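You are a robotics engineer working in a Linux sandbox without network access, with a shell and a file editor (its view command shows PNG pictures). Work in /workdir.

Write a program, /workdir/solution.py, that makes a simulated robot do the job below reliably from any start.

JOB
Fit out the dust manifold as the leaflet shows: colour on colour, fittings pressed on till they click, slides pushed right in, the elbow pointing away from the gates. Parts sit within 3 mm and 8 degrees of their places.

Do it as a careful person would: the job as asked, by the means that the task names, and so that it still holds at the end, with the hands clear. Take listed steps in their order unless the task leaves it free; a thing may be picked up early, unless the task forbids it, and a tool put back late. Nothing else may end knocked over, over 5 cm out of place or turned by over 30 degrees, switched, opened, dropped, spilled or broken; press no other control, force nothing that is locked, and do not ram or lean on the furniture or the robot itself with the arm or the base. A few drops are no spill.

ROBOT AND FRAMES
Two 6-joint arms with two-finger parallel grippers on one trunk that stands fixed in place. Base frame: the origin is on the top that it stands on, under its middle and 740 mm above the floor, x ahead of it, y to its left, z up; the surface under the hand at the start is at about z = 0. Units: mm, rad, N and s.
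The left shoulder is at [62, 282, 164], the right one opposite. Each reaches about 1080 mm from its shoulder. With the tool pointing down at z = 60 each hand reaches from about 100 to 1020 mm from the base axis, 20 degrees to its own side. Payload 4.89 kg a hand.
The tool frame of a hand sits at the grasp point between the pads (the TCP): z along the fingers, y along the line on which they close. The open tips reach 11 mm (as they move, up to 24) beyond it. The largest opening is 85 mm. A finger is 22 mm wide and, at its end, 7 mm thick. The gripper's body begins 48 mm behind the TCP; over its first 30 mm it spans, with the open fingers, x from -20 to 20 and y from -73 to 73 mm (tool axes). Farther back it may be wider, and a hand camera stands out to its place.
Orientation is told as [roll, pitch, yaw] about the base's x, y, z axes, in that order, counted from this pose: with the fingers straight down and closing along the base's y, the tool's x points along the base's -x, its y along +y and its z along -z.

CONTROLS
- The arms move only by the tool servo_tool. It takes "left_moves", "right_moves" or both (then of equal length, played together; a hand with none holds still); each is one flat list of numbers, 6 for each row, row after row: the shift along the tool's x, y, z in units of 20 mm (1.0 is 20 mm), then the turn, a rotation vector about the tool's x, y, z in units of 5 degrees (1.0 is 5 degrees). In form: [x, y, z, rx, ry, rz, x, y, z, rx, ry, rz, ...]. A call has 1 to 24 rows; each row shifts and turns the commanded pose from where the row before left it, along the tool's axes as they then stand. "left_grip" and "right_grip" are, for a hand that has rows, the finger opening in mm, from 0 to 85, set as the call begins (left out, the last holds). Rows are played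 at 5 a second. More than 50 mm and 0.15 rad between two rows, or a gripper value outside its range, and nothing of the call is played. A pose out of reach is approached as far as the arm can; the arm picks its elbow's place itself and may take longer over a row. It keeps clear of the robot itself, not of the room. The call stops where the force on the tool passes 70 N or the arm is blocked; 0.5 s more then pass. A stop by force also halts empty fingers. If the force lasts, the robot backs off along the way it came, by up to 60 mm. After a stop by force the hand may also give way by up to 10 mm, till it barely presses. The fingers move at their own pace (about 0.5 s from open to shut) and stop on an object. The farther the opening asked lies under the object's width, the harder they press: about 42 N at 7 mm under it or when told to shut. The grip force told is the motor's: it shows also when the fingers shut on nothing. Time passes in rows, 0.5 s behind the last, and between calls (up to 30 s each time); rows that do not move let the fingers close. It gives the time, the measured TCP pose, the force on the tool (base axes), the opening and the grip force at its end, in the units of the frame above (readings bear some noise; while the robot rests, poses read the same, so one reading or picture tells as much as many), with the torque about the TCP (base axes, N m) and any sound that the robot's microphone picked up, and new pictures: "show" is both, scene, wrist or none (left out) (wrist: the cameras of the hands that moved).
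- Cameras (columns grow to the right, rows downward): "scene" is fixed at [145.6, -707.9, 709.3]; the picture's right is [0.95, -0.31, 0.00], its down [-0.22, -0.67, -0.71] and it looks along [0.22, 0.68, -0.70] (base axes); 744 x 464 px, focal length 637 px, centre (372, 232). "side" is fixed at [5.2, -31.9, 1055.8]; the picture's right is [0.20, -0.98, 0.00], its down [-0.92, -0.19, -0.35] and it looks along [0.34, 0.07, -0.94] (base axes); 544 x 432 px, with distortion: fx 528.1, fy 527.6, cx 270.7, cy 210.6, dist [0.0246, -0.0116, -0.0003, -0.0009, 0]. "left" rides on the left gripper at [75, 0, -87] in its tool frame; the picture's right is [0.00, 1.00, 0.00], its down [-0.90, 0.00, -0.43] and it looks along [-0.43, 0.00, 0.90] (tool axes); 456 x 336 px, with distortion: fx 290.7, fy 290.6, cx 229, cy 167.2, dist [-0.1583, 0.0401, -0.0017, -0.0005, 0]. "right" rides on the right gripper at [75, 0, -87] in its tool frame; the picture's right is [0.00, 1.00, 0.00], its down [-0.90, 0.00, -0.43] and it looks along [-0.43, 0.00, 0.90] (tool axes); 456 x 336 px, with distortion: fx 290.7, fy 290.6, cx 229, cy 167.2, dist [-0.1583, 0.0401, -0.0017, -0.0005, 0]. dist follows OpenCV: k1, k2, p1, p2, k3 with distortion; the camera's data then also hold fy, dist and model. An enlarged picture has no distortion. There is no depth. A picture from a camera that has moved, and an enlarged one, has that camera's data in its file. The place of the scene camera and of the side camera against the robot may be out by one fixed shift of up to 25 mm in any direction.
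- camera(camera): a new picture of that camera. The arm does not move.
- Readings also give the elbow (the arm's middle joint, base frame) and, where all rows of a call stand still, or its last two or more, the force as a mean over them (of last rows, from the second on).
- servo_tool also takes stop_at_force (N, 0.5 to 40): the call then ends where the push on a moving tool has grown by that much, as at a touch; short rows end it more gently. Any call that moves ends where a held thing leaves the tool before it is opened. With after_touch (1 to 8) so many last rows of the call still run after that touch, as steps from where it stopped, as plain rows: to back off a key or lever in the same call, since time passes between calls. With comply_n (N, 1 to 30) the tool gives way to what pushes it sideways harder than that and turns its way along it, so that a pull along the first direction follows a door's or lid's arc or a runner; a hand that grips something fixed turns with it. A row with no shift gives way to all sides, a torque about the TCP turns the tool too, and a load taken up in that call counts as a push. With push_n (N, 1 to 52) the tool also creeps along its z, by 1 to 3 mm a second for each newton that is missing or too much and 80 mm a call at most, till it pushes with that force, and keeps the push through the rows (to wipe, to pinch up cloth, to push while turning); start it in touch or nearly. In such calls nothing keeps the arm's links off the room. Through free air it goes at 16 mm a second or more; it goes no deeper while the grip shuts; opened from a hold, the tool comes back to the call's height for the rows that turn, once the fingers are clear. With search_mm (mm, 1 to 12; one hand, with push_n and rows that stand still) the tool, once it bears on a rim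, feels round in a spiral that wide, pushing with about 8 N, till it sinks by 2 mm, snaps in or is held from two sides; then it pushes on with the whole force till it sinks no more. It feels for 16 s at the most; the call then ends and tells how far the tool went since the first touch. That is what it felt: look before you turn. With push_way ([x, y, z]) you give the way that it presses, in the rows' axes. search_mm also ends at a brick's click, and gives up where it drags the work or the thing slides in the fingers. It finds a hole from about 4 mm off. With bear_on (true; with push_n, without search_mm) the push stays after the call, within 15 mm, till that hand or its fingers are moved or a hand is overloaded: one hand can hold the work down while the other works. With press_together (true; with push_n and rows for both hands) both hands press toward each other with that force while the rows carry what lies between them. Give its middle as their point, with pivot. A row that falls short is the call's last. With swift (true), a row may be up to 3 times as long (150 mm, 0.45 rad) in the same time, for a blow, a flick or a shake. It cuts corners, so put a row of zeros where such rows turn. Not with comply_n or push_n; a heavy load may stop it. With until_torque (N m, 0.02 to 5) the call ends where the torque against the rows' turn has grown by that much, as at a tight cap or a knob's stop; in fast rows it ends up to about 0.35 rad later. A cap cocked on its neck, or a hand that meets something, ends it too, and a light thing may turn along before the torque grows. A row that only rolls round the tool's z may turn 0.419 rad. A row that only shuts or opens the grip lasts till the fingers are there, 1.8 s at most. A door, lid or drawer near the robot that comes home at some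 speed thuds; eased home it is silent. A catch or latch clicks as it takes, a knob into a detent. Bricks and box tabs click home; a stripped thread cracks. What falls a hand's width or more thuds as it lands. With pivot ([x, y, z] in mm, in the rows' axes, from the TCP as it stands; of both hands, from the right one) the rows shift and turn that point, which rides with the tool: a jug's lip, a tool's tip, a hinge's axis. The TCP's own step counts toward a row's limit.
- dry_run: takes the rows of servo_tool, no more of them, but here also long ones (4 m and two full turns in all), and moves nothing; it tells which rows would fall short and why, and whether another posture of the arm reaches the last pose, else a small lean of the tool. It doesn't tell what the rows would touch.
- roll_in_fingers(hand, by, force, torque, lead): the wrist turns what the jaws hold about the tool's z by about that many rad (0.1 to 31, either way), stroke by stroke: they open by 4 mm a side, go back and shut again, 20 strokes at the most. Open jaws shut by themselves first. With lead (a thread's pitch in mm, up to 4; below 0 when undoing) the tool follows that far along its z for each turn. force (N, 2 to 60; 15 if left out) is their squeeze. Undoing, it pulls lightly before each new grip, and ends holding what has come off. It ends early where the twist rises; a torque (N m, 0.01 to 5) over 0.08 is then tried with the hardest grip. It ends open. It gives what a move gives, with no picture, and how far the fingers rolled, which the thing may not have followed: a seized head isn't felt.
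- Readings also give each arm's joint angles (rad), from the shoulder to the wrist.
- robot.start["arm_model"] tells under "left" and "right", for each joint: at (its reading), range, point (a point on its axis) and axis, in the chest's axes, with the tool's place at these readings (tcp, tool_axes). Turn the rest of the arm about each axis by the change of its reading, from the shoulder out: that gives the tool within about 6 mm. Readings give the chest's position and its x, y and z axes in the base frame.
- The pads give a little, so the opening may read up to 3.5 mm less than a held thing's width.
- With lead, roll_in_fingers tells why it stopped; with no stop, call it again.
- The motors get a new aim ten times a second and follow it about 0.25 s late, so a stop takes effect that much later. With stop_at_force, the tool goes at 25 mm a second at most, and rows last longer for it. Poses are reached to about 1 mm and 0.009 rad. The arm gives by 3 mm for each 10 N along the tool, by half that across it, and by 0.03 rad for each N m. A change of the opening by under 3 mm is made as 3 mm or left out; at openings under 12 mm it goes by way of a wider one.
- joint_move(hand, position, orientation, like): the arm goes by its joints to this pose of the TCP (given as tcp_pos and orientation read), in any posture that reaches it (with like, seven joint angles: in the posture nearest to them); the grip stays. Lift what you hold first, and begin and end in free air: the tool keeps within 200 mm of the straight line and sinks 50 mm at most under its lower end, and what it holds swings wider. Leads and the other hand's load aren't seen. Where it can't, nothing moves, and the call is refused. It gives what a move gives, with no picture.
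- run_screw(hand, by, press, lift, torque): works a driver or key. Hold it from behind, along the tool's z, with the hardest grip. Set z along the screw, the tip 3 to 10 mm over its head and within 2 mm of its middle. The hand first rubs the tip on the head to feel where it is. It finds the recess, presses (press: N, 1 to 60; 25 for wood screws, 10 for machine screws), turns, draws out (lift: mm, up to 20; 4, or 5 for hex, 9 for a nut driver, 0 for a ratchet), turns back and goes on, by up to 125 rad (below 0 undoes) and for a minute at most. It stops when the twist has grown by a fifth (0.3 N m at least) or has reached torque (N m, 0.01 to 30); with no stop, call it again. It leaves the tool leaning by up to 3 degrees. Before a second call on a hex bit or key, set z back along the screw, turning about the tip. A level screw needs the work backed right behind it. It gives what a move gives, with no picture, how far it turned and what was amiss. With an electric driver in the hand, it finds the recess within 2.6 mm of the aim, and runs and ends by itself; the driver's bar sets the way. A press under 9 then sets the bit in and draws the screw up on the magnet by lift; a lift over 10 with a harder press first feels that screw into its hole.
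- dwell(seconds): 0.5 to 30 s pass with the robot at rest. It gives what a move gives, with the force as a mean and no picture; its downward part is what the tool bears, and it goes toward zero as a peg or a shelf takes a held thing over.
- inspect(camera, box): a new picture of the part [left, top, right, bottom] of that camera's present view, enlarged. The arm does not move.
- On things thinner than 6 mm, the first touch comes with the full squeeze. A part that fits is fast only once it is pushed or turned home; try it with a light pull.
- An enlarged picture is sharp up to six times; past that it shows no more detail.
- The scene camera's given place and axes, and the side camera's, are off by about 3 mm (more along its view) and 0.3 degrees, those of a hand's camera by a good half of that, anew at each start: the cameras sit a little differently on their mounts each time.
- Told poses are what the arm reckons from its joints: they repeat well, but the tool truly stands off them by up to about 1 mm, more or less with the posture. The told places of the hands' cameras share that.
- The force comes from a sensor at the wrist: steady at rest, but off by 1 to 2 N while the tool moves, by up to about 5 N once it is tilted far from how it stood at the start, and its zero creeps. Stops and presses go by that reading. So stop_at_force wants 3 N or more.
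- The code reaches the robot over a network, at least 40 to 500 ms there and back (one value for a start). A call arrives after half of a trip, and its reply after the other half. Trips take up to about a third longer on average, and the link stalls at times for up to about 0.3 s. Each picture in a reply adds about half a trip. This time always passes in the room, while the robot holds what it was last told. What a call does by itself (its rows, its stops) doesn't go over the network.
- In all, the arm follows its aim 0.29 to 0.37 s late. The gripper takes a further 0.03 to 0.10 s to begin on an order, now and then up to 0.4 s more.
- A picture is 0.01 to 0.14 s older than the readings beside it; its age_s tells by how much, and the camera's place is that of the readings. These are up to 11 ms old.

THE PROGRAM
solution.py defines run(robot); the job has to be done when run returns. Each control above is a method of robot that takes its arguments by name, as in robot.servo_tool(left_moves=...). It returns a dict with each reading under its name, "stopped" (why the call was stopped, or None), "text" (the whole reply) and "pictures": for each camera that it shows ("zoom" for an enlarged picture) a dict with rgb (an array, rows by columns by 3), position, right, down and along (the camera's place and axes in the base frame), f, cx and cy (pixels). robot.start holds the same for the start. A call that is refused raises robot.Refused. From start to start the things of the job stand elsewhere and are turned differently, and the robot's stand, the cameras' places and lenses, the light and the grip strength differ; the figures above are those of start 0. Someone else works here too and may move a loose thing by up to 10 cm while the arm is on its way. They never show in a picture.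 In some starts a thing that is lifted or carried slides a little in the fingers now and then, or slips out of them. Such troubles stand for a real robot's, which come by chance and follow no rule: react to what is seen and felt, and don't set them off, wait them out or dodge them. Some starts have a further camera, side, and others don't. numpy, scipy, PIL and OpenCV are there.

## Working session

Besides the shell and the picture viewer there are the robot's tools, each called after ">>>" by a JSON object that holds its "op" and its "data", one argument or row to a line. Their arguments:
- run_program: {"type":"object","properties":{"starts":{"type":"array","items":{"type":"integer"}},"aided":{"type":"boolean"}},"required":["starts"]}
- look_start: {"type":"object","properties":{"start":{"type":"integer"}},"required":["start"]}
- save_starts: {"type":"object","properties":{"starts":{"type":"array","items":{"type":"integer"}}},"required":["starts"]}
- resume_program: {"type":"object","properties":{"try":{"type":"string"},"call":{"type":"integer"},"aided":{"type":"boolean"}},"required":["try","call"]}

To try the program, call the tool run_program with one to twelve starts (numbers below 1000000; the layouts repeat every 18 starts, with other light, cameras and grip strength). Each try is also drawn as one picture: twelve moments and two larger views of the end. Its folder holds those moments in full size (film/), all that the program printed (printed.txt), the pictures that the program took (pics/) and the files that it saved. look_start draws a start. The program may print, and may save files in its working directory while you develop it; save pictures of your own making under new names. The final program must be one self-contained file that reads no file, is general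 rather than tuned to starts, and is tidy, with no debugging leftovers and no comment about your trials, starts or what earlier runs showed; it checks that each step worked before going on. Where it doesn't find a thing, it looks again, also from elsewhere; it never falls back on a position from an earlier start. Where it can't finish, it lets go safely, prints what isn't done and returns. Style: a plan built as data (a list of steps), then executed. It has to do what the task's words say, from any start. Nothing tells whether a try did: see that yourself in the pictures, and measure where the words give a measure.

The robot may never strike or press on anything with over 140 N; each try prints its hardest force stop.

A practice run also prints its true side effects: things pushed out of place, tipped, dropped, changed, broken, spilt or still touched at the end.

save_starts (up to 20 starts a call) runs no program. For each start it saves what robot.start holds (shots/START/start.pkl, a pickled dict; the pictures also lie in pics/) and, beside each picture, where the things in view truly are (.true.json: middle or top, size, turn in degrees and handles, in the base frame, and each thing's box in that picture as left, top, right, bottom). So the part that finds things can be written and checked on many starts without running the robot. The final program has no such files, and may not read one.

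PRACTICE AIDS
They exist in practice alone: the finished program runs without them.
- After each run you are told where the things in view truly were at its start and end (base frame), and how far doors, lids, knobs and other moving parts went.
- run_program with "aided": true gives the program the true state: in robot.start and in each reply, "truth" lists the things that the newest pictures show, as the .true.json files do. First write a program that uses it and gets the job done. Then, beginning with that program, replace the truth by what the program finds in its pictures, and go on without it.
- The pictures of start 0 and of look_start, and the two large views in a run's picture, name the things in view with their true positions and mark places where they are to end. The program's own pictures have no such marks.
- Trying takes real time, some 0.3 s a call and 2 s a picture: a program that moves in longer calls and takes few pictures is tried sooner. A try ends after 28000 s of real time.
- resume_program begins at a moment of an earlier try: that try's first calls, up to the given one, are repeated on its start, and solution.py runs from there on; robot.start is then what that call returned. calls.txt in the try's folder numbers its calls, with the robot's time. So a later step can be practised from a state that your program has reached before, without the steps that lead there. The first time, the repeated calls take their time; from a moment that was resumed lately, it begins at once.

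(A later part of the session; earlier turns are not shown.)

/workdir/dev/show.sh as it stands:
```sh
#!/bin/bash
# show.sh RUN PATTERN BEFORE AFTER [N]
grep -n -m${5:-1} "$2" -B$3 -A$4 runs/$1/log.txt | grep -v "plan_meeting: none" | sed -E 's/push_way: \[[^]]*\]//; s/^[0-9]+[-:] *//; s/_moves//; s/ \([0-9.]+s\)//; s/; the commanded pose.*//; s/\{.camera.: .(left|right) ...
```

```bash
cd /workdir; dev/show.sh 027_start65 "#373" 8 20
```

```text
#366 pic126 inspect left 
> refit: red cuff 0.60 [343.3 92.6 113.7] yaw -29.0 tilt 0.3 moved [ 0.1 0.1 -0.1] 0.3deg
#367 t600.2 {left: 1} -> [343.6, 90.9, 133.7] [-0.016, -0.003, -2.892] F[0.4, 0.5, 0.1] gap 43.6 
#368 t601.2 {left: 1} -> [343.3, 91.8, 133.4] [-0.007, -0.005, -2.901] F[-0.1, 0.3, 0.1] gap 43.6 
#369 t604.3 {left: 11, push_n: 8.1, } -> [343.3, 91.4, 116.1] [-0.007, -0.005, -2.901] F[-1.9, -1.8, 8.4] gap 43.6 
#370 t606.1 {left: 5, push_n: 16.1, } -> [343.5, 91.4, 115.8] [-0.004, -0.005, -2.903] F[-2.9, -0.8, 15.2] gap 43.6 
#371 t607.9 {left: 5, push_n: 22.1, } -> [344.1, 91.3, 115.1] [-0.004, -0.004, -2.903] F[-4.2, 0.6, 20.5] gap 43.6 
#372 t609.7 {left: 5, push_n: 28.1, } -> [344.1, 91.3, 111.2] [-0.002, -0.002, -2.902] F[-3.4, 1.0, 24.9] gap 43.2 [heard: snap]
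#373 t611.3 {left: 4, push_n: 2.1, } -> [344.1, 91.7, 111.5] [-0.005, -0.005, -2.902] F[0.2, -1.9, 1.2] gap 43.2 [heard: pop]
#374 t612.5 {left: 1, left_grip: 56.9} -> [344.2, 91.7, 111.4] [-0.014, -0.005, -2.901] F[0.5, 0.6, 0.5] gap 57.2 [heard: snap]
#375 t614.2 {left: 4} -> [343.9, 91.7, 175.9] [-0.01, -0.002, -2.901] F[0.0, 0.4, -0.8] gap 57.6 
#376 pic127 inspect left 
> refit: red cuff 0.51 [342.3 91.8 86.5] yaw -74.2 tilt 0.0 moved [-0.6 0.1 -2.2] 0.1deg
> check_place: red cuff proud False [0. 0. 0.]
== STEP yellow cuff
> choose_grasp: yellow cuff left pitch 30 w 44 cost 1553 [10. -5.8 30. ] yaw 150.0 tilt 150.0
#377 t620.0 {left: 20} -> [253.9, 320.2, 99.6] [0.122, 0.271, -0.351] F[0.0, -0.4, 0.0] gap 57.2 
#378 pic128 inspect left 
> recognise: yellow cuff 0.61 [240.2 341.1 5.8] yaw 6.0 tilt 16.4
> refit: yellow cuff 0.66 [240.2 341.1 5.8] yaw 5.3 tilt 16.4 moved [ 1. 1.1 -1. ] 2.0deg
> choose_grasp: yellow cuff left pitch 30 w 44 cost 772 [10. -5.8 30. ] yaw 150.0 tilt 150.0
#379 t622.6 {left: 2, left_grip: 57.0} -> [249.9, 327.9, 76.1] [0.119, 0.257, -0.382] F[0.8, 0.1, 0.5] gap 57.6 
#380 t625.0 {left: 5, stop_at_force: 7} -> [241.6, 337.1, 37.3] [0.118, 0.257, -0.391] F[0.0, -0.1, 0.0] gap 57.2 
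#381 t626.8 {left: 1, left_grip: 0.0} -> [241.6, 337.0, 37.1] [0.122, 0.258, -0.389] F[0.3, -0.4, 0.5] gap 43.9 
#382 t628.4 {left: 4} -> [241.2, 336.9, 107.0] [0.122, 0.258, -0.389] F[-0.1, -0.1, -0.9] gap 43.9 
#383 pic129 inspect left 
> refit: yellow cuff 0.69 [240.5 342.1 75.8] yaw 5.2 tilt 17.2 moved [ 0.6 0.4 -0. ] 1.3deg
#384 t631.8 {left: 9} -> [458.3, 60.1, 205.9] [-0.026, 0.525, 0.52] F[-1.2, 1.1, -0.6] gap 43.9 
#385 pic130 inspect left 
```

```bash
cd /workdir; cat src/85_fit*
```

```text
# ======================================================================================
# Fitting a part
# ======================================================================================

@dataclass
class Step:
    """Fit a part of this kind and colour to a host."""
    name: str
    kind: Kind
    colour: str
    host: str
    seat: np.ndarray     # the part's pose in the host's frame
    part: Thing = None   # the part that has been put there
    done: bool = False

    def takes(self, thing):
        return thing.kind is self.kind and thing.colour == self.colour


LIFT = 88      # over its seat, a part is clear of all that is fitted already
ON_RIM = 8.5   # a part that stops higher than this over its seat has missed the spigot
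SLOT_PROBES = [(1.6 * side, 1.6 * up + 0.8) for side, up in (
    (0, 0), (0, 1), (0, -1), (1, 0), (-1, 0), (1, 1), (-1, 1), (1, -1), (-1, -1), (0, 2), (0, -2), (2, 0), (-2, 0))]
SIGHT_LINES = {False: [(-33, 0, 192)], True: [(-40, 80, 192), (-40, -80, 192)]}   # past a short or a long load


def fitting_way(kind, goal, grip):
    """Tool poses: over the place, just before it, at it, and drawn back from it."""
    final, before = goal @ grip.pose, -(kind.depth + 5) * goal[:3, :3] @ kind.way
    return [shift(*before[:2], LIFT) @ final, shift(before) @ final, final] + approach(final)[:2]


def fitting_options(world, hand, step, grip, least):
    """The ways in which the hand can fit a part that it holds so. Each begins with a view of the place."""
    seat, ways = world.things[step.host].pose @ step.seat, []
    if not can_push(grip):
        return []
    for goal in seat @ step.kind.turns[::3] if step.kind.round else [seat]:
        way = fitting_way(step.kind, goal, grip)
        eye = (way[0] @ hand.camera)[:3, 3]
        for line in np.array(SIGHT_LINES[step.kind in (SLIDE, ELBOW)]) @ way[0][:3, :3].T:
            ways.append([shift(seat[:3, 3] - eye - line * (seat[2, 3] - eye[2]) / line[2]) @ way[0]] + way)
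    return hand.options(ways, grip.opening, least=least)


def measure_host(world, picture, host):
    """Find the base, or a gate on it, anew; all that is fitted goes along. Tells whether that worked."""
    picture.screen_with(world.known((host,)))
    score, T = refit(picture, host, LEVEL)
    if score > SURE and host is world.base:
        world.relocate(host, T)
    elif score > SURE:
        moved = shift((T - host.pose)[:3, 3]) @ world.base.pose
        host.seat = inverse(moved) @ T
        world.relocate(world.base, moved)
    return score > SURE


def measured_way(world, hand, step):
    """Measure the load, and give the way to its place for how it now sits in the fingers."""
    measure_load(hand)
    goal = step.kind.aligned(world.things[step.host].pose @ step.seat, hand.load.pose)
    way = fitting_way(step.kind, goal, hand.grip)
    if not (can_push(hand.grip) and hand.options([way], hand.grip.opening, rests=[hand.other.joints], least=-2)):
        raise Trouble(f"the {hand.load.name} has moved in the fingers")
    return way[:3]


def carry_to_place(world, hand, step, option):
    """Bring the load to just before its place. Gives the tool pose at which it will be home."""
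    host = world.things[step.host]
    hand.begin(option)
    if not measure_host(world, hand.look() if host is world.base else hand.look(host, host.middle, 50), host):
        world.lose(world.base)
        raise Trouble(f"the {host.name} is not where it was")
    above, before, _ = measured_way(world, hand, step)
    hand.follow(hand.line(above, 30))
    hand.follow(hand.line(shift(0, 0, 8) @ before, 20))
    _, before, final = measured_way(world, hand, step)
    for _ in range(2):
        hand.follow(hand.line(before, 10))
    return final


def press_on(world, hand, final):
    """Set the load on the spigot below it, and press till it clicks or begins to slide in the fingers."""
    start = hand.pose

    def height():
        return hand.pose[2, 3] - final[2, 3]

    hand.push(-Z, 8, rows=11)
    if height() > ON_RIM:
        hand.push(-Z, 10, search_mm=4)
    if height() > ON_RIM:
        hand.play(hand.line(start, 8))
        raise Trouble(f"the {hand.load.name} does not go on its spigot")
    for force in (16, 22, 28, 34):
        if "snap" not in world.heard and height() > -3:
            hand.push(-Z, force)
    hand.push(-Z, 2, rows=4)


def slide_in(hand, final):
    """Feel the blade into its slot and ease it home. The base is light, so no push may be hard."""
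    start, axes = hand.pose, (final @ inverse(hand.grip.pose))[:3, :3]
    way = axes[:, 1]

    def remaining():
        return way @ (final - hand.pose)[:3, 3]

    def runs_freely():
        return (hand.idle_force - hand.force) @ way < 2.5

    def drawn_out():
        return hand.line(shift(way * (way @ (start - hand.pose)[:3, 3])) @ hand.pose, 5)

    for side, up in SLOT_PROBES:
        hand.play(drawn_out() + [shift(axes @ (side, 0, up)) @ start])
        for _ in range(3):
            hand.push(way, 5, rows=14, comply_n=1.5)
            if remaining() < SLIDE.depth - 5 or not runs_freely():
                break
        if remaining() < SLIDE.depth - 3:
            hand.play(hand.line(shift(way * (remaining() - 3)) @ hand.pose, 4), comply_n=2.5, stop_at_force=6)
        if remaining() < SLIDE.depth - 15:
            break
    else:
        hand.play(drawn_out())
        raise Trouble(f"the {hand.load.name} does not enter its slot")
    for _ in range(3):
        if remaining() > -2 and runs_freely():
            hand.push(way, 4.5, rows=8)
    hand.push(way, 1, rows=2)
    return max(0, remaining())


def put_in_place(world, step):
    """Fetch a part, fit it and let it go. Gives the hand that did so."""
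    hand = next((hand for hand in world.hands if hand.load), None) or fetch(world, step)
    measure_load(hand)
    options = fitting_options(world, hand, step, hand.grip, least=0)
    if not options and hand_over(world, hand, step):
        hand = hand.other
        measure_load(hand)
        options = fitting_options(world, hand, step, hand.grip, least=-2)
    if not options:
        put_down(world, hand, step)
        raise Trouble("the part has to be gripped anew")
    part, host = hand.load, world.things[step.host]
    final = carry_to_place(world, hand, step, options[0])
    world.heard = ""
    if step.kind is SLIDE:
        part.seat = step.seat @ shift(-slide_in(hand, final) * Y)
        host.proud = "pop" in world.heard
    else:
        press_on(world, hand, final)
        part.seat, part.proud = step.seat, "snap" not in world.heard
    step.part, part.host = part, host
    world.relocate(host, host.pose)
    hand.let_go()
    return hand


def press_home(world, part):
    """Push a part that stands proud the rest of the way, with the finger tips."""
    kind, gap = part.kind, part.kind.presses[0].width
    way = part.pose[:3, :3] @ kind.way
    ways = [[shift(70 * Z - 15 * way) @ T, shift(-15 * way) @ T, T] for T in (part.pose @ p.pose for p in kind.presses)]
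    extra = [40 * press.pitch for press in kind.presses]
    options = [option for hand in world.hands for option in hand.options(ways, gap, extra=extra, without=(part,))]
    if not options:
        raise Trouble(f"the fingers cannot get at the {part.name} to press it home")
    option = min(options)
    hand, (above, before, touch) = option.hand, option.poses
    hand.begin(option, gap)
    hand.follow(hand.line(before, 15))
    world.heard = ""
    hand.play(hand.line(shift(way * (25 + kind.depth * (kind is SLIDE))) @ before, 2), stop_at_force=5)
    for force in (5,) if kind is SLIDE else (15, 25, 35, 45):
        if "snap" not in world.heard:
            hand.push(way, force)
    hand.push(way, 1, rows=4)
    short_by = way @ (touch - hand.pose)[:3, 3]
    hand.follow(hand.line(before, 10) + [between(before, above, share) for share in (0.3, 0.65, 1)])
    part.proud = False
    if kind is not SLIDE and "snap" not in world.heard and short_by > 2.5:
        world.lose(part)
        raise Trouble(f"the {part.name} does not click home")
    return hand


def sits_in_place(world, step, hand):
    """Whether the hand's camera shows the step's part in its place. Notes how far a slide stands out."""
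    part, host, slide = step.part, step.part.host, step.kind is SLIDE
    picture = hand.look(part, apply(host.pose @ step.seat, step.kind.middle), 70 if slide else 62)
    if slide and not measure_host(world, picture, host):
        return False
    picture.screen_with(world.known((part,)))
    home = host.pose @ step.seat
    if slide:
        part.pose = max((home @ shift(-out * Y) for out in range(0, 50, 2)),
                        key=lambda T: agreement(picture, SLIDE.shape, T, 1.2))
    score, T = refit(picture, part, ON_TABLE if slide else LEVEL)
    distance, angle = apart(part.pose, T)
    found = score > 0.4 and distance < 9 and angle < 5
    if found and slide:
        out = -(inverse(home) @ T)[1, 3]
        part.seat, part.proud = step.seat @ shift(-out * Y), out > 1.5
    world.relocate(host, host.pose)
    return found


def check_place(world, step, hand):
    """See that the step's part sits in its place, looking from elsewhere too before taking it for gone."""
    base_seen = False
    for view in range(4):
        if view or not hand:
            hand = take_view(world, step.part.middle, 230, from_side(turning_side(view) + Z), step.part)
        if view:
            base_seen |= measure_host(world, hand.look(), world.base)
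        if sits_in_place(world, step, hand):
            return
    gone = step.part if base_seen else world.base
    world.lose(gone)
    raise Trouble(f"the {gone.name} is not in its place")
```

```bash
cd /workdir; cat src/70_hand*; cat src/90_job*
```

```text
# ======================================================================================
# A hand: its moves and its camera
# ======================================================================================

@dataclass(order=True)
class Option:
    """One of several ways that a hand could take, with the posture that the other arm needs for it."""
    cost: float
    index: int
    hand: "Hand" = field(compare=False)
    poses: np.ndarray = field(compare=False)
    rest: np.ndarray = field(compare=False)


class Hand:
    def __init__(self, world, side):
        start = world.robot.start
        self.world, self.side, self.other = world, side, None
        self.arm = Arm(start["arm_model"][side], np.asarray(start["chest position"]))
        self.load, self.grip, self.idle_force = None, None, np.zeros(3)
        self.read(start)
        self.lens = start["pictures"][side]
        self.camera = inverse(self.pose) @ Picture(self.lens).camera
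        self.camera_forward = 0.0   # how far the camera truly sits ahead of its given place
        folded = self.arm.solve(shift((self.arm.origin * [1, 1, 0] + [370, -134, 260]) * self.arm.mirror) @ TOOL_DOWN)[0]
        self.rests = [np.r_[-np.radians(pan), folded[1:]] for pan in (55, 100, 145)]

    def read(self, reply):
        if f"{self.side}_tcp_pos" in reply:
            R = Rotation.from_euler("xyz", reply[f"{self.side}_orientation"]).as_matrix()
            self.pose = pose(R, reply[f"{self.side}_tcp_pos"]) @ TOOL_DOWN
            self.joints = np.delete(reply[f"{self.side}_joint angles"], 2)
            self.gap, self.force = reply[f"{self.side}_finger_gap"], np.array(reply[f"{self.side}_wrist_force"])
        self.carry_along()

    def carry_along(self):
        if self.load:
            self.load.pose = self.pose @ inverse(self.grip.pose)

    @property
    def has_dropped(self):
        return self.load is not None and self.gap < self.grip.width - 12

    @property
    def held(self):
        return self.load and (self.load.kind, inverse(self.grip.pose))

    def play(self, poses, gap=None, **manner):
        """Go through these tool poses, one in each row. Gives the last reply."""
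        steps = [inverse(a) @ b for a, b in zip([self.pose, *poses], poses)]
        rows = [np.r_[step[:3, 3] / 20, np.degrees(rotvec_of(step)) / 5] for step in steps]
        if gap is not None:
            manner[f"{self.side}_grip"] = float(gap)
        for first in range(0, len(rows), 24):
            moves = {f"{self.side}_moves": np.round(rows[first:first + 24], 5).ravel().tolist()}
            reply = self.world.call("servo_tool", **moves, **manner)
            if self.has_dropped:
                raise Trouble(f"the {self.load.name} slipped out of the fingers")
            if reply["stopped"]:
                break
        return reply

    def follow(self, poses, gap=None):
        """Play poses in free air, and make sure of the arrival."""
        reply = self.play(poses, gap)
        if reply["stopped"] or apart(self.pose, poses[-1])[0] > 6:
            raise Trouble(f"the {self.side} hand did not arrive: {reply['stopped'] or 'it fell short'}")
        self.idle_force = np.clip(self.force, -3, 3)

    def line(self, T, step=40):
        distance, angle = apart(self.pose, T)
        count = int(max(distance / step, angle / 7)) + 1
        return [between(self.pose, T, k / count) for k in range(1, count + 1)]

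    def travel(self, posture, gap=None):
        if gap is not None and abs(gap - self.gap) > 2:
            self.set_gap(gap)
        corners = self.world.route(self, posture)
        poses = []
        for a, b in zip(corners, corners[1:]):
            T = self.arm.chain(np.linspace(a, b, 41))[0]
            fastest = np.max([apart(*pair) for pair in zip(T, T[1:])], 0) * 40
            count = int(max(fastest[0] / 46, fastest[1] / 7.8, np.abs(b - a).max() / 0.2)) + 1
            poses += list(self.arm.chain(np.linspace(a, b, count + 1)[1:])[0])
        self.follow(poses)

    def set_gap(self, gap):
        self.play([self.pose], gap)

    def push(self, way, force, rows=5, **manner):
        """Creep along a direction till the push, over the force felt in free air, is so strong."""
        force = np.clip(force - self.idle_force @ way, 1, 50)
        self.play([self.pose] * rows, push_n=float(force), push_way=(way @ self.pose[:3, :3]).tolist(), **manner)

    def let_go(self):
        """Open the fingers and draw them back."""
        opening, self.load = self.grip.opening, None
        self.set_gap(opening)
        self.follow(self.line(approach(self.pose)[0], 20))

    def options(self, ways, gap, held=None, extra=0.0, without=(), rests=None, least=1.5):
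        """The ways (n, k, 4, 4: k tool poses each) that the arm can take, the cheapest first."""
        ways, rests = np.asarray(ways), self.other.rests if rests is None else rests
        Q = self.arm.solve(ways).reshape(len(ways), -1, 6)
        reached = np.flatnonzero(np.all(np.abs(Q - Q[:, :1]) < 1, (1, 2)))
        if not len(reached):
            return []
        Q = Q[reached]
        room = self.world.clearance(self, Q.reshape(-1, 6), gap, held, rests, without=without)
        room = room.reshape(len(rests), len(Q), -1).min(2)
        costs = (np.linalg.norm((Q[:, 0] - self.joints) * JOINT_LEVERS, axis=1)
                 + 0.5 * np.linalg.norm((np.array(rests) - self.other.joints) * JOINT_LEVERS, axis=1)[:, None]
                 + np.broadcast_to(extra, len(ways))[reached] + 12 * np.maximum(12 - room, 0) ** 2)
        costs[room < least] = np.inf
        return sorted(Option(costs[r, k], index, self, ways[index], rests[r])
                      for k, (index, r) in enumerate(zip(reached, costs.argmin(0))) if np.isfinite(costs[r, k]))

    def begin(self, option, gap=None):
        """Get the other arm out of the way, and go to the first pose of the way."""
        if np.abs(self.other.joints - option.rest).max() > 0.05:
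            if self.world.clearance(self.other, option.rest, self.other.gap).min() < FREE_AIR:
                self.travel(self.rests[0])
            self.other.travel(option.rest)
        self.travel(self.arm.solve(option.poses[0])[0], gap)

    def body(self, posture=None):
        """Centres and radii of the balls of the whole arm."""
        T, links = self.arm.chain(self.joints if posture is None else posture)
        centres, radii, _ = self.arm.link_balls(links)
        gripper = gripper_balls(self.gap)
        tool = placed(T if posture is not None else self.pose[None], gripper)
        return np.vstack([centres[0], tool[0]]), np.concatenate([radii, gripper[:, 3]])

    def look(self, subject=None, point=None, radius=None):
        """A picture of a thing: the whole view, or an enlarged one that reaches so far around a point."""
        if point is None:
            shot = self.world.call("camera", camera=self.side)["pictures"][self.side]
        else:
            lens, seen = self.lens, apply(inverse(self.pose @ self.camera), point)
            matrix = np.array([[lens["f"], 0, lens["cx"]], [0, lens.get("fy", lens["f"]), lens["cy"]], [0, 0, 1.0]])
            pixel = cv2.projectPoints(seen[None], np.zeros(3), np.zeros(3), matrix,
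                                      np.array(lens.get("dist", np.zeros(5)), float))[0].ravel()
            size = np.array(lens["rgb"].shape[1::-1])
            half = size / 2 * np.clip(2 * lens["f"] * radius / max(seen[2], 1) / size[1], 1 / 6, 0.98)
            middle = np.clip(pixel, half, size - half)
            box = np.round(np.r_[middle - half, middle + half]).astype(int).tolist()
            shot = self.world.call("inspect", camera=self.side, box=box)["pictures"]["zoom"]
        picture = Picture(shot, self.camera_forward)
        self.pose = picture.camera @ shift(0, 0, -self.camera_forward) @ inverse(self.camera)   # now that it has settled
        self.carry_along()
        picture.mark_robot(*map(np.concatenate, zip(self.body(), self.other.body())))
        picture.screen_with(self.world.known((subject,)), 0 if point is None else floor_under(point))
        return picture

    def viewpoints(self, point, distance):
        """Tool poses from which the camera has the point in the part of its view above the fingers."""
        sight = apply(self.camera, distance * unit([0, -0.13, 1]))
        return np.array([shift(point) @ turn(Z, yaw) @ turn(Y, pitch) @ turn(X, roll) @ TOOL_DOWN @ shift(-sight)
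                         for yaw in range(0, 360, 20) for pitch in (-30, -15, 0, 15) for roll in (-20, 0, 20)])


def floor_under(point):
    """The height up to which things cannot hide this point: over the base, its top lies behind it."""
    return BASE_TOP + 3 if point[2] > BASE_TOP + 5 else 0


def from_side(side):
    """A wish for take_view: to look from this direction."""
    return lambda eyes: 4000 * (1 - eyes @ unit(side))


def take_view(world, point, distance, wish, subject=None, hands=None):
    """Bring a hand's camera to where it sees the point, and give that hand.

    wish(directions from the point to the eye) gives a further cost for each viewpoint.
    """
    options = []
    for hand in hands or world.hands:
        if not hand.load:
            poses = np.concatenate([hand.viewpoints(point, share * distance) for share in (1, 0.8)])
            eyes = (poses @ hand.camera)[:, :3, 3]
            extra = 4 * (distance - np.linalg.norm(eyes - point, axis=1)) + wish(unit(eyes - point))
            options += hand.options(poses[:, None], hand.gap, extra=extra, least=FREE_AIR)
    for option in sorted(options):
        hand = option.hand
        eye = (option.poses[0] @ hand.camera)[:3, 3]
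        sight = point + np.linspace(0.2, 0.8, 12)[:, None] * (eye - point)
        own, other = hand.body(hand.arm.solve(option.poses[0])), hand.other.body(option.rest)
        links = sum(Arm.BALLS[:5])
        centres, radii = np.vstack([own[0][:links], other[0]]), np.concatenate([own[1][:links], other[1]])
        if (min((cdist(sight, centres) - radii).min(), world.furniture_distance(sight).min()) > 20
                and world.things_distance(sight, (subject,)).min() > 10):
            hand.begin(option)
            return hand
    raise Trouble("no hand gets a view of the place")


# ======================================================================================
# The job
# ======================================================================================

def all_things():
    things = [Thing("base", BASE, "any"), Thing("leaflet", LEAFLET, "any")]
    things += [Thing(f"{colour} gate", GATE, colour) for colour in COLOURS]
    things += [Thing(f"{colour} cuff", CUFF, colour) for colour in COLOURS]
    things += [Thing("elbow", ELBOW, "grey", tumbled=True)]
    things += [Thing(f"slide {k}", SLIDE, "grey") for k in (1, 2, 3)]
    return things + [Thing(f"cap {k}", CAP, "grey") for k in (1, 2)]


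def make_plan(colours):
    """The leaflet's steps, for the colours of the front spigots from left to right."""
    left, middle, right = (shift(x, BACK_ROW, BASE_TOP) for x in SPIGOT_X)
    plan = [Step("left cap", CAP, "grey", "base", left),
            Step("right cap", CAP, "grey", "base", right),
            Step("elbow", ELBOW, "grey", "base", middle)]
    plan += [Step(f"{colour} gate", GATE, colour, "base", shift(x, FRONT_ROW, BASE_TOP))
             for colour, x in zip(colours, SPIGOT_X)]
    plan += [Step(f"{colour} gate's slide", SLIDE, "grey", f"{colour} gate", shift(0, -29.7, 16.3)) for colour in colours]
    plan += [Step(f"{colour} cuff", CUFF, colour, f"{colour} gate", shift(0, 0, 27)) for colour in colours]
    return plan


def draw_back(world):
    """Take both hands a little off the wall, down under the shelf's height, and then right back."""
    for hand in world.hands:
        start = hand.pose
        back, down = max(0, start[0, 3] - 400), max(0, start[2, 3] - 288)
        for by in ((min(back, 30), 0, 0), (min(back, 30), 0, down), (back, 0, down)):
            goal = shift(np.negative(by)) @ start
            if apart(hand.pose, goal)[0] > 3:
                hand.follow(hand.line(goal))


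def survey(world):
    """Find everything, and check the cameras against the base."""
    if world.things["leaflet"].pose is None:
        draw_back(world)
        find_leaflet(world)
    find(world, [world.base])
    for hand in world.hands:
        calibrate(world, hand)
    find(world, world.things.values())


def carry_out(world, step):
    """Do what is left to do of a step, and make sure that its part is home."""
    step.done, host = False, world.things[step.host]
    if step.part and step.part.host is not host:
        step.part = None
    find(world, world.things.values())
    hand = None if step.part else put_in_place(world, step)
    for _ in range(3):
        check_place(world, step, hand)
        proud = [thing for thing in (host, step.part) if thing.proud]
        if not proud:
            step.done = True
            return
        hand = press_home(world, proud[0])
    raise Trouble(f"the {step.part.name} does not go home")


def stand_down(world):
    """Set down what is still held, and take both arms away from the work."""
    for hand in world.hands:
        if hand.load:
            put_down(world, hand)
    for hand in sorted(world.hands, key=lambda hand: np.abs(hand.joints - hand.rests).max(1).min(), reverse=True):
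        hand.travel(hand.rests[0])


def recover(world, start_afresh):
    """After trouble: note what has been dropped, get the hands clear, and maybe set a load down."""
    world.call("dwell", seconds=1.5)
    for hand in world.hands:
        if hand.has_dropped:
            part, hand.load = hand.load, None
            world.lose(part)
    for hand in sorted(world.hands, key=lambda hand: hand.load is not None):
        if hand.pose[2, 3] < 170 or world.clearance(hand, hand.joints, hand.gap, hand.held).min() < FREE_AIR:
            goal = shift(60 * (Z if hand.load else -hand.pose[:3, 2])) @ hand.pose
            if hand.options([[goal]], hand.gap, hand.held, rests=[hand.other.joints], least=0):
                hand.play(hand.line(goal, 12), stop_at_force=15)
        if hand.load and start_afresh:
            put_down(world, hand)


def persist(world, name, action, *arguments):
    """Do something, trying again when it goes wrong."""
    for tries in range(9):
        try:
            if tries:
                recover(world, start_afresh=tries % 2 == 0)
            return action(world, *arguments)
        except Trouble as trouble:
            print(f"{name}: {trouble}")
    raise Stuck(f"gave up on the {name}")


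def run(robot):
    world, plan = World(robot, all_things()), []
    try:
        persist(world, "survey", survey)
        plan = make_plan(world.spigot_colours)
        for step in plan + plan:   # the second round sees that all is still in place
            persist(world, step.name, carry_out, step)
    except Stuck as stuck:
        left = [step.name for step in plan if not step.done] if plan else ["all of the job"]
        print(f"Stopped, {stuck}. Not done: {', '.join(left)}.")
    try:
        persist(world, "way to the rest", stand_down)
    except Stuck as stuck:
        print(f"Stopped, {stuck}.")
```

```bash
cd /workdir; cat src/75_find* src/80_fetch*
```

```text
# ======================================================================================
# Finding things
# ======================================================================================

# Places to look at, the likelier ones first; together their views cover the table.
SPOTS = [(300, 0), (330, -330), (330, 280), (120, 250), (450, -400), (170, -280),
         (450, 330), (0, 180), (300, 520), (300, -560), (0, -180)]
FLOORS = (6, 70, 100)   # heights at which parts may rest: on the table, on the base, on fitted parts
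SURE = 0.47   # least agreement of a pose with an enlarged picture


def find_leaflet(world):
    """Find the leaflet: the hands must keep off it, and its drawings must not be taken for parts."""
    leaflet = world.things["leaflet"]
    for side in (0, 0.35, -0.35, 0.6, -0.6):
        wanted = unit([-0.6, side, 0.8])
        hand = take_view(world, np.array([540, -20, 90]), 400, lambda eyes: 8000 * (1 - eyes @ wanted), leaflet)
        score, T = search_leaflet(hand.look())
        if score > 0.42 - 0.15 * abs(side):
            leaflet.pose = T
            return
    raise Trouble("could not find the leaflet")


def turning_side(count):
    """Straight up at first, then a new slant each time."""
    return unit([np.cos(2.2 * count), np.sin(2.2 * count), 2]) if count else Z


def find(world, things):
    """Look till the places of these things are known: first where one was last seen, then all over."""
    def missing():
        return [thing for thing in things if thing.pose is None and not thing.host]

    for sweep in range(4):
        if sweep == 2 and world.base.pose is not None:   # one part may have been taken for another
            for part in world.known([world.base, world.things["leaflet"]] + [hand.load for hand in world.hands]):
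                if not part.host:
                    world.lose(part)
        places = [([thing], apply(thing.last_pose, thing.kind.middle)[:2]) for thing in missing()
                  if thing.last_pose is not None]
        for sought, spot in places + [(things, spot) for spot in SPOTS]:
            if set(sought) & set(missing()):
                try:
                    hand = take_view(world, np.array([*spot, 20.0]), 380 - 35 * sweep, from_side(turning_side(sweep)))
                except Trouble:
                    continue
                identify(world, hand, missing())
        if not missing():
            return
        for thing in missing():
            thing.tumbled = thing.kind is not BASE
    raise Stuck("could not find the " + ", the ".join(thing.name for thing in missing()))


def identify(world, hand, wanted):
    """Search the hand's view for the base and, once that is known, for the wanted parts."""
    wide, base = hand.look(), world.base
    world.overviews.append(wide)
    centre = wide.at_height(wide.size * [0.5, 0.45], 20)[:2]
    if base.pose is None:
        find_base(world, wide, centre)
    checked = []
    for part in wanted:
        if part.pose is not None or base.pose is None:
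            continue
        kind, matches = part.kind, []
        rotations = orientations(kind, 181, 30) if part.tumbled else orientations(kind, 25 * (kind is CUFF), 100)
        for floor in FLOORS if part.tumbled and part.last_pose is not None else FLOORS[:1]:
            around, reach = (np.r_[centre, floor], 290) if floor < BASE_TOP else (np.r_[base.middle[:2], floor], 190)
            wide.screen_with(world.known(), floor_under(around))
            matches += [(score, floor, T) for score, T in search(wide, part, rotations, around, reach, 4, kind.far_apart)
                        if score > 0.3 and abs(rest_gap(world, part, T)) < 25]
        for _, floor, T in sorted(matches, key=lambda match: -match[0])[:5]:
            middle = apply(T, kind.middle)
            if part.pose is None and all(np.linalg.norm(middle - other) > 20 for other in checked):
                checked.append(middle)
                check_part(world, hand.look(None, middle, 62), part.colour, np.r_[middle[:2], floor])


def find_base(world, picture, around):
    base = world.base
    for _, T in search(picture, base, orientations(BASE, 0, 1), np.r_[around, 0], 290, 6,
                       lambda A, B: BASE.difference(A, B) > 15):
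        if base.last_pose is not None and apart(T, base.last_pose)[1] > 80:
            continue
        world.relocate(base, T)
        picture.screen_with(world.known((base,)))
        T = fit(picture, BASE.shape, T, (10, 7, 5, 3, 2), ON_TABLE)
        colours = world.spigot_colours or spigot_colours(picture, T)
        found = colours and agreement(picture, BASE.shape, T, 2) > SURE
        world.relocate(base, T if found else None)
        if found:
            world.spigot_colours = colours
            return


def calibrate(world, hand):
    """The base stands on the table, so its seeming height tells how far off the camera's given place is."""
    take_view(world, world.base.middle + 30 * Z, 310, from_side(Z), world.base, [hand])
    picture = hand.look(world.base)
    score, T = refit(picture, world.base, LEVEL)
    if score > SURE:
        hand.camera_forward += np.clip(T[2, 3] / -picture.camera[2, 2], -7, 7)


def check_part(world, picture, colour, around):
    """Tell which part of that colour rests about there, if any, and note its pose."""
    alike = [thing for thing in world.things.values() if thing.colour == colour]
    rivals = {thing.kind: thing for thing in sorted(alike, key=lambda thing: (thing.pose is None, thing.tumbled))}
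    score, T, part = max(((*recognise(world, picture, thing, around), thing) for thing in rivals.values()),
                         key=lambda match: match[0])
    if score > SURE and part.pose is None and not part.host:
        part.pose, part.tumbled = T, part.kind is ELBOW or tilt_of(T) > 26
        if part.kind is GATE:
            read_front(world, part, picture)


def refit(picture, thing, freedom=FREE):
    """The pose of a thing that lies about where it is thought to be, as (agreement, pose)."""
    kind, matches = thing.kind, []
    axes = picture.camera[:3, :3].T if freedom is FREE else (X, Y)
    nudges = [HERE] + [shift(way * 7 * axis) for axis in axes[:2] for way in (-1, 1)]
    if freedom is FREE:
        nudges += [about(thing.middle, turn(axis, way * 14)) for axis in axes for way in (-1, 1)]
    for nudge, reaches in [(HERE, FINE)] + [(nudge, (4, 3) + FINE) for nudge in nudges]:
        T = kind.aligned(fit(picture, kind.shape, nudge @ thing.pose, reaches + (0.5,), freedom), thing.pose)
        matches.append((agreement(picture, kind.shape, T), T))
        if matches[-1][0] > 0.7:
            break
    return max(matches, key=lambda match: match[0] - 0.012 * min(kind.difference(match[1], thing.pose), 10))


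def read_front(world, gate, picture):
    """Turn the gate's frame to its lettered face if that shows. Gives the normals of the blank faces."""
    blank = []
    for T in gate.pose @ GATE.turns:
        face = apply(T, (0, -28, 6.5))
        sight = face + np.linspace(0.05, 0.4, 15)[:, None] * (picture.eye - face)
        ripple = lettering(picture, T)
        if ripple is not None and world.things_distance(sight, (gate,)).min() > 1:
            if ripple > 0.07:
                gate.pose, gate.front_known = T, True
            elif ripple < 0.035:
                blank.append(-T[:3, 1])
    return blank


def look_again(world, hand, part):
    """Measure a part that lies on the table anew. Gives the picture, or None if the part has gone."""
    picture = hand.look(part, part.middle, part.kind.radius + 16)
    anew = recognise(world, picture, part, np.r_[part.middle[:2], apply(part.pose, part.kind.points)[:, 2].min()])
    near = refit(picture, part)[1]
    score, T = max(anew, (merit(world, picture, part, near), near), key=lambda match: match[0])
    if score < SURE:
        world.lose(part)
        return None
    part.front_known &= part.kind.difference(T, part.pose) < 8
    part.pose = part.kind.aligned(T, part.pose)
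    return picture


def find_front(world, gate):
    """Look at the gate's sides till the one with the slot is known."""
    blank = []
    for attempt in range(6):
        unseen = [T for T in gate.pose @ GATE.turns if all(-T[:3, 1] @ normal < 0.7 for normal in blank)]
        if len(unseen) == 1 and not gate.front_known:
            gate.pose, gate.front_known = unseen[0], True
        if gate.front_known:
            return
        normals = np.array([-T[:3, 1] for T in unseen or gate.pose @ GATE.turns])
        weights = world.random.uniform(0.8, 1.2, len(normals)) ** attempt
        hand = take_view(world, gate.middle, 260, lambda eyes: -1500 * np.clip(eyes @ normals.T / 0.1 - 2.7, 0, 1) @ weights, gate)
        picture = look_again(world, hand, gate)
        if not picture:
            raise Trouble(f"the {gate.name} is not where it was")
        blank += read_front(world, gate, picture)
    raise Trouble(f"could not see the slot of the {gate.name}")


# ======================================================================================
# Picking a part up, and passing it from hand to hand
# ======================================================================================

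def approach(T):
    """Tool poses from where the hand waits and looks to a grip in pose T."""
    return [T @ shift(0, 0, -back) for back in (65, 40, 20, 0)]


def hides_blade(kind, grip):
    """Whether a grip turns a slide's blade away from the camera, so that the fingers hide its sides."""
    return kind is SLIDE and grip.pose[1, 0] < 0


def awkwardness(kind, grip):
    """The cost of a grip that leans, or that hides a blade. An elbow twists in fingers that lean much."""
    return 25 * grip.pitch + 4000 * (hides_blade(kind, grip) or (kind is ELBOW and grip.pitch > 20))


def can_push(grip):
    """Whether a grip comes from above, and lies close enough to the part's axis to push it home."""
    return tilt_of(grip.pose @ TOOL_DOWN) < 42 and np.hypot(*apply(grip.pose, 16 * Z)[:2]) < 24


def possible_grasps(world, parts, all_grips, play):
    """All ways in which a hand can lift one of these like parts, as (option, part, grip)."""
    choices = []
    for part, hand, width in itertools.product(parts, world.hands, {grip.width for grip in all_grips}):
        some = [replace(grip, play=play) for grip in all_grips if grip.width == width]
        ways = [approach(part.pose @ grip.pose) + [shift(0, 0, 70) @ part.pose @ grip.pose] for grip in some]
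        options = hand.options(ways, some[0].opening, extra=[25 * tilt_of(way[0] @ TOOL_DOWN) for way in ways])
        choices += [(option, part, some[option.index]) for option in options
                    if not any(np.less(apart(option.poses[3], T), (10, 20)).all() for T in world.failed_grips)]
    return choices


def choose_grasp(world, step, parts):
    """How to pick up one of the parts, as (option, part, grip); best so that no hand-over is needed."""
    for all_grips, play in itertools.product((step.kind.grips, step.kind.spare_grips), (13, 5)):
        choices = possible_grasps(world, parts, all_grips, play)
        if choices:
            break
    else:
        world.failed_grips.clear()
        world.lose(parts[0])
        raise Trouble(f"the fingers cannot get at the {parts[0].name}")
    ranked = sorted((option.cost + awkwardness(step.kind, grip) - 1000 * room, k, room)
                    for k, (option, _, grip) in enumerate(choices) for room in (3, 1))
    for _, k, room in ranked:
        option, part, grip = choices[k]
        if fitting_options(world, option.hand, step, grip, least=room):
            return option, part, grip
    for option, part, grip in sorted(choices, key=lambda choice: choice[0].cost):
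        if plan_meeting(world, option.hand, step, grip):
            return option, part, grip
    return min(choices, key=lambda choice: choice[0].cost)


def fetch(world, step):
    """Pick up a part for the step. Gives the hand that holds it."""
    parts = [thing for thing in world.known() if step.takes(thing) and not thing.host]
    parts = [part for part in parts if part.middle[2] > BASE_TOP] or parts   # one that lies on the base is in the way
    if step.kind is GATE:
        find_front(world, parts[0])
    option, part, grip = choose_grasp(world, step, parts)
    for _ in range(3):
        hand = option.hand
        hand.begin(option, grip.opening)
        if not look_again(world, hand, part) or (step.kind is GATE and not part.front_known):
            raise Trouble(f"the {part.name} is not where it was")
        option, part, grip = choose_grasp(world, step, [part])
        if option.hand is hand and np.max(apart(hand.pose, option.poses[0])) < 20:
            break
    else:
        hand = option.hand
        hand.begin(option, grip.opening)
    take_hold(hand, part, part.pose, grip)
    hand.follow(hand.line(shift(0, 0, 70) @ hand.pose, 20))
    return hand


def take_hold(hand, part, T, grip):
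    """Move in gently on a part in pose T, and grip it."""
    *_, near, _, goal = approach(T @ grip.pose)
    hand.follow(hand.line(near, 20), grip.opening)
    if hand.play(hand.line(goal, 10), stop_at_force=7)["stopped"]:
        if apart(hand.pose, goal)[0] > 8:
            hand.world.failed_grips.append(goal)
            raise Trouble(f"the fingers met something beside the {part.name}")
        hand.play([hand.pose @ shift(0, 0, -1.5)])
    hand.set_gap(0)
    if not -7 < hand.gap - grip.width < 3:
        hand.world.failed_grips.append(goal)
        hand.set_gap(grip.opening)
        raise Trouble(f"the fingers did not close on the {part.name}")
    T = shift(-hand.pose[:3, 1] * (hand.pose[:3, 1] @ (goal[:3, 3] - hand.pose[:3, 3]))) @ T
    hand.load, hand.grip = part, Grip(inverse(T) @ hand.pose, hand.gap, grip.pitch)


def measure_load(hand):
    """Find how the load sits in the fingers now."""
    part, hidden = hand.load, hides_blade(hand.load.kind, hand.grip)
    flat_on_pads = np.column_stack([FREE[:, :3], np.r_[0, 0, 0, hand.pose[:3, 1]]])
    score, T = refit(hand.look(part, part.middle, part.kind.radius + 8), part, flat_on_pads if hidden else FREE)
    if score < SURE * (0.5 if hidden else 1):
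        raise Trouble(f"cannot make out the {part.name} in the fingers")
    hand.grip.pose, part.pose = inverse(T) @ hand.pose, T


MEETING_POSES = np.array([pose(R, point) for point in ((270, 0, 230), (340, 0, 260))
                          for R in Rotation.random(1500, 0).as_matrix()])


def plan_meeting(world, giver, step, held):
    """Where the other hand can take the part over so that it can fit it: (part's pose, grip) or None."""
    taker, choices = giver.other, []
    theirs = np.vstack([gripper_balls(held.width), gripper_balls(held.opening)])
    for grip in step.kind.grips:
        ours = gripper_balls(grip.opening)
        centres = placed(np.array(approach(grip.pose)), ours)
        room = (cdist(centres.reshape(-1, 3), apply(held.pose, theirs[:, :3])) - theirs[:, 3]).min(1)
        room = np.min(room.reshape(len(centres), -1) - ours[:, 3])
        room = min(room, np.min(step.kind.shape.distance(centres, filled=True) - ours[:, 3]))
        if room > 3 and can_push(grip):
            choices.append((awkwardness(step.kind, grip) - 150 * min(room, 7), grip))
    for _, grip in sorted(choices, key=lambda choice: choice[0])[:12]:
        if not fitting_options(world, taker, step, grip, least=3):
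            continue
        hands = (giver, held), (taker, grip)
        Q = [hand.arm.solve(MEETING_POSES[:, None] @ approach(own.pose)).reshape(-1, 4, 6) for hand, own in hands]
        costs = sum(np.linalg.norm((q - hand.rests[0]) * JOINT_LEVERS, axis=2).max(1) for q, (hand, _) in zip(Q, hands))
        for k in np.argsort(costs)[:min(40, np.isfinite(costs).sum())]:
            rooms = [world.clearance(hand, Q[n][k], own.opening, others=[Q[1 - n][k, -1]], other_gap=hands[1 - n][1].width,
                                     without=(giver.load,))[0] for n, (hand, own) in enumerate(hands)]
            if all(room[0] > FREE_AIR and room.min() > 1 for room in rooms):
                return MEETING_POSES[k], grip
    return None


def hand_over(world, giver, step):
    """Pass the load to the other hand, in a grip with which that can fit it. Tells whether there was a way."""
    taker, part = giver.other, giver.load
    meeting = plan_meeting(world, giver, step, giver.grip)
    options = meeting and giver.options([[meeting[0] @ giver.grip.pose]], giver.gap, giver.held)
    if not options:
        return False
    grip = meeting[1]
    giver.begin(options[0])
    measure_load(giver)
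    taker.travel(taker.arm.solve(approach(part.pose @ grip.pose)[0])[0], grip.opening)
    score, T = refit(taker.look(part, part.middle, part.kind.radius + 16), part)
    if score < SURE:
        raise Trouble(f"cannot make out the {part.name} in the other hand")
    take_hold(taker, part, T, grip)
    giver.let_go()
    return True


def handy_spots(world, step, spots, part):
    """Indices of poses from which a hand can pick the part up in a grip that is good for the step."""
    for grip in sorted(step.kind.grips, key=lambda grip: awkwardness(step.kind, grip)):
        for hand in world.hands:
            if fitting_options(world, hand, step, grip, least=2):
                options = hand.options([approach(T @ grip.pose) for T in spots], grip.opening, without=(part,), least=3)
                if options:
                    return [option.index for option in options]
    return []


def board_share(world, T):
    """How much of the table around a pose is covered by the grey boards, on which a part may not lie flat."""
    points = T[:3, 3] * (1, 1, 0) + [(x, y, 0) for x in (-50, 0, 50) for y in (-50, 0, 50)]
    return max(colour_share(picture, points, "board") for picture in world.overviews)


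def put_down(world, hand, step=None):
    """Set the load down gently on a free spot of the table, best where it lies ready for the step."""
    part, grip = hand.load, hand.grip
    level = HERE if can_push(grip) else TOOL_DOWN @ inverse(grip.pose)
    level = shift(0, 0, -apply(level, part.kind.points)[:, 2].min()) @ level
    spots = [shift(x, y, 0) @ turn(Z, yaw) @ level
             for x in range(220, 480, 60) for y in range(-480, 500, 60) for yaw in range(0, 360, 60)]
    ways = [[shift(0, 0, up) @ T @ grip.pose for up in (112, 62, 22)] for T in spots]
    options = hand.options(ways, grip.opening, hand.held, [5000 * board_share(world, T) for T in spots], least=FREE_AIR)
    if not options:
        raise Trouble(f"no free spot for the {part.name}")
    handy = step and handy_spots(world, step, [spots[option.index] for option in options], part)
    option = options[min(handy or [0])]
    hand.begin(option)
    hand.follow(hand.line(option.poses[1], 20))
    hand.play(hand.line(shift(0, 0, -30) @ option.poses[2], 4), stop_at_force=4)
    hand.let_go()
    world.lose(part)
```

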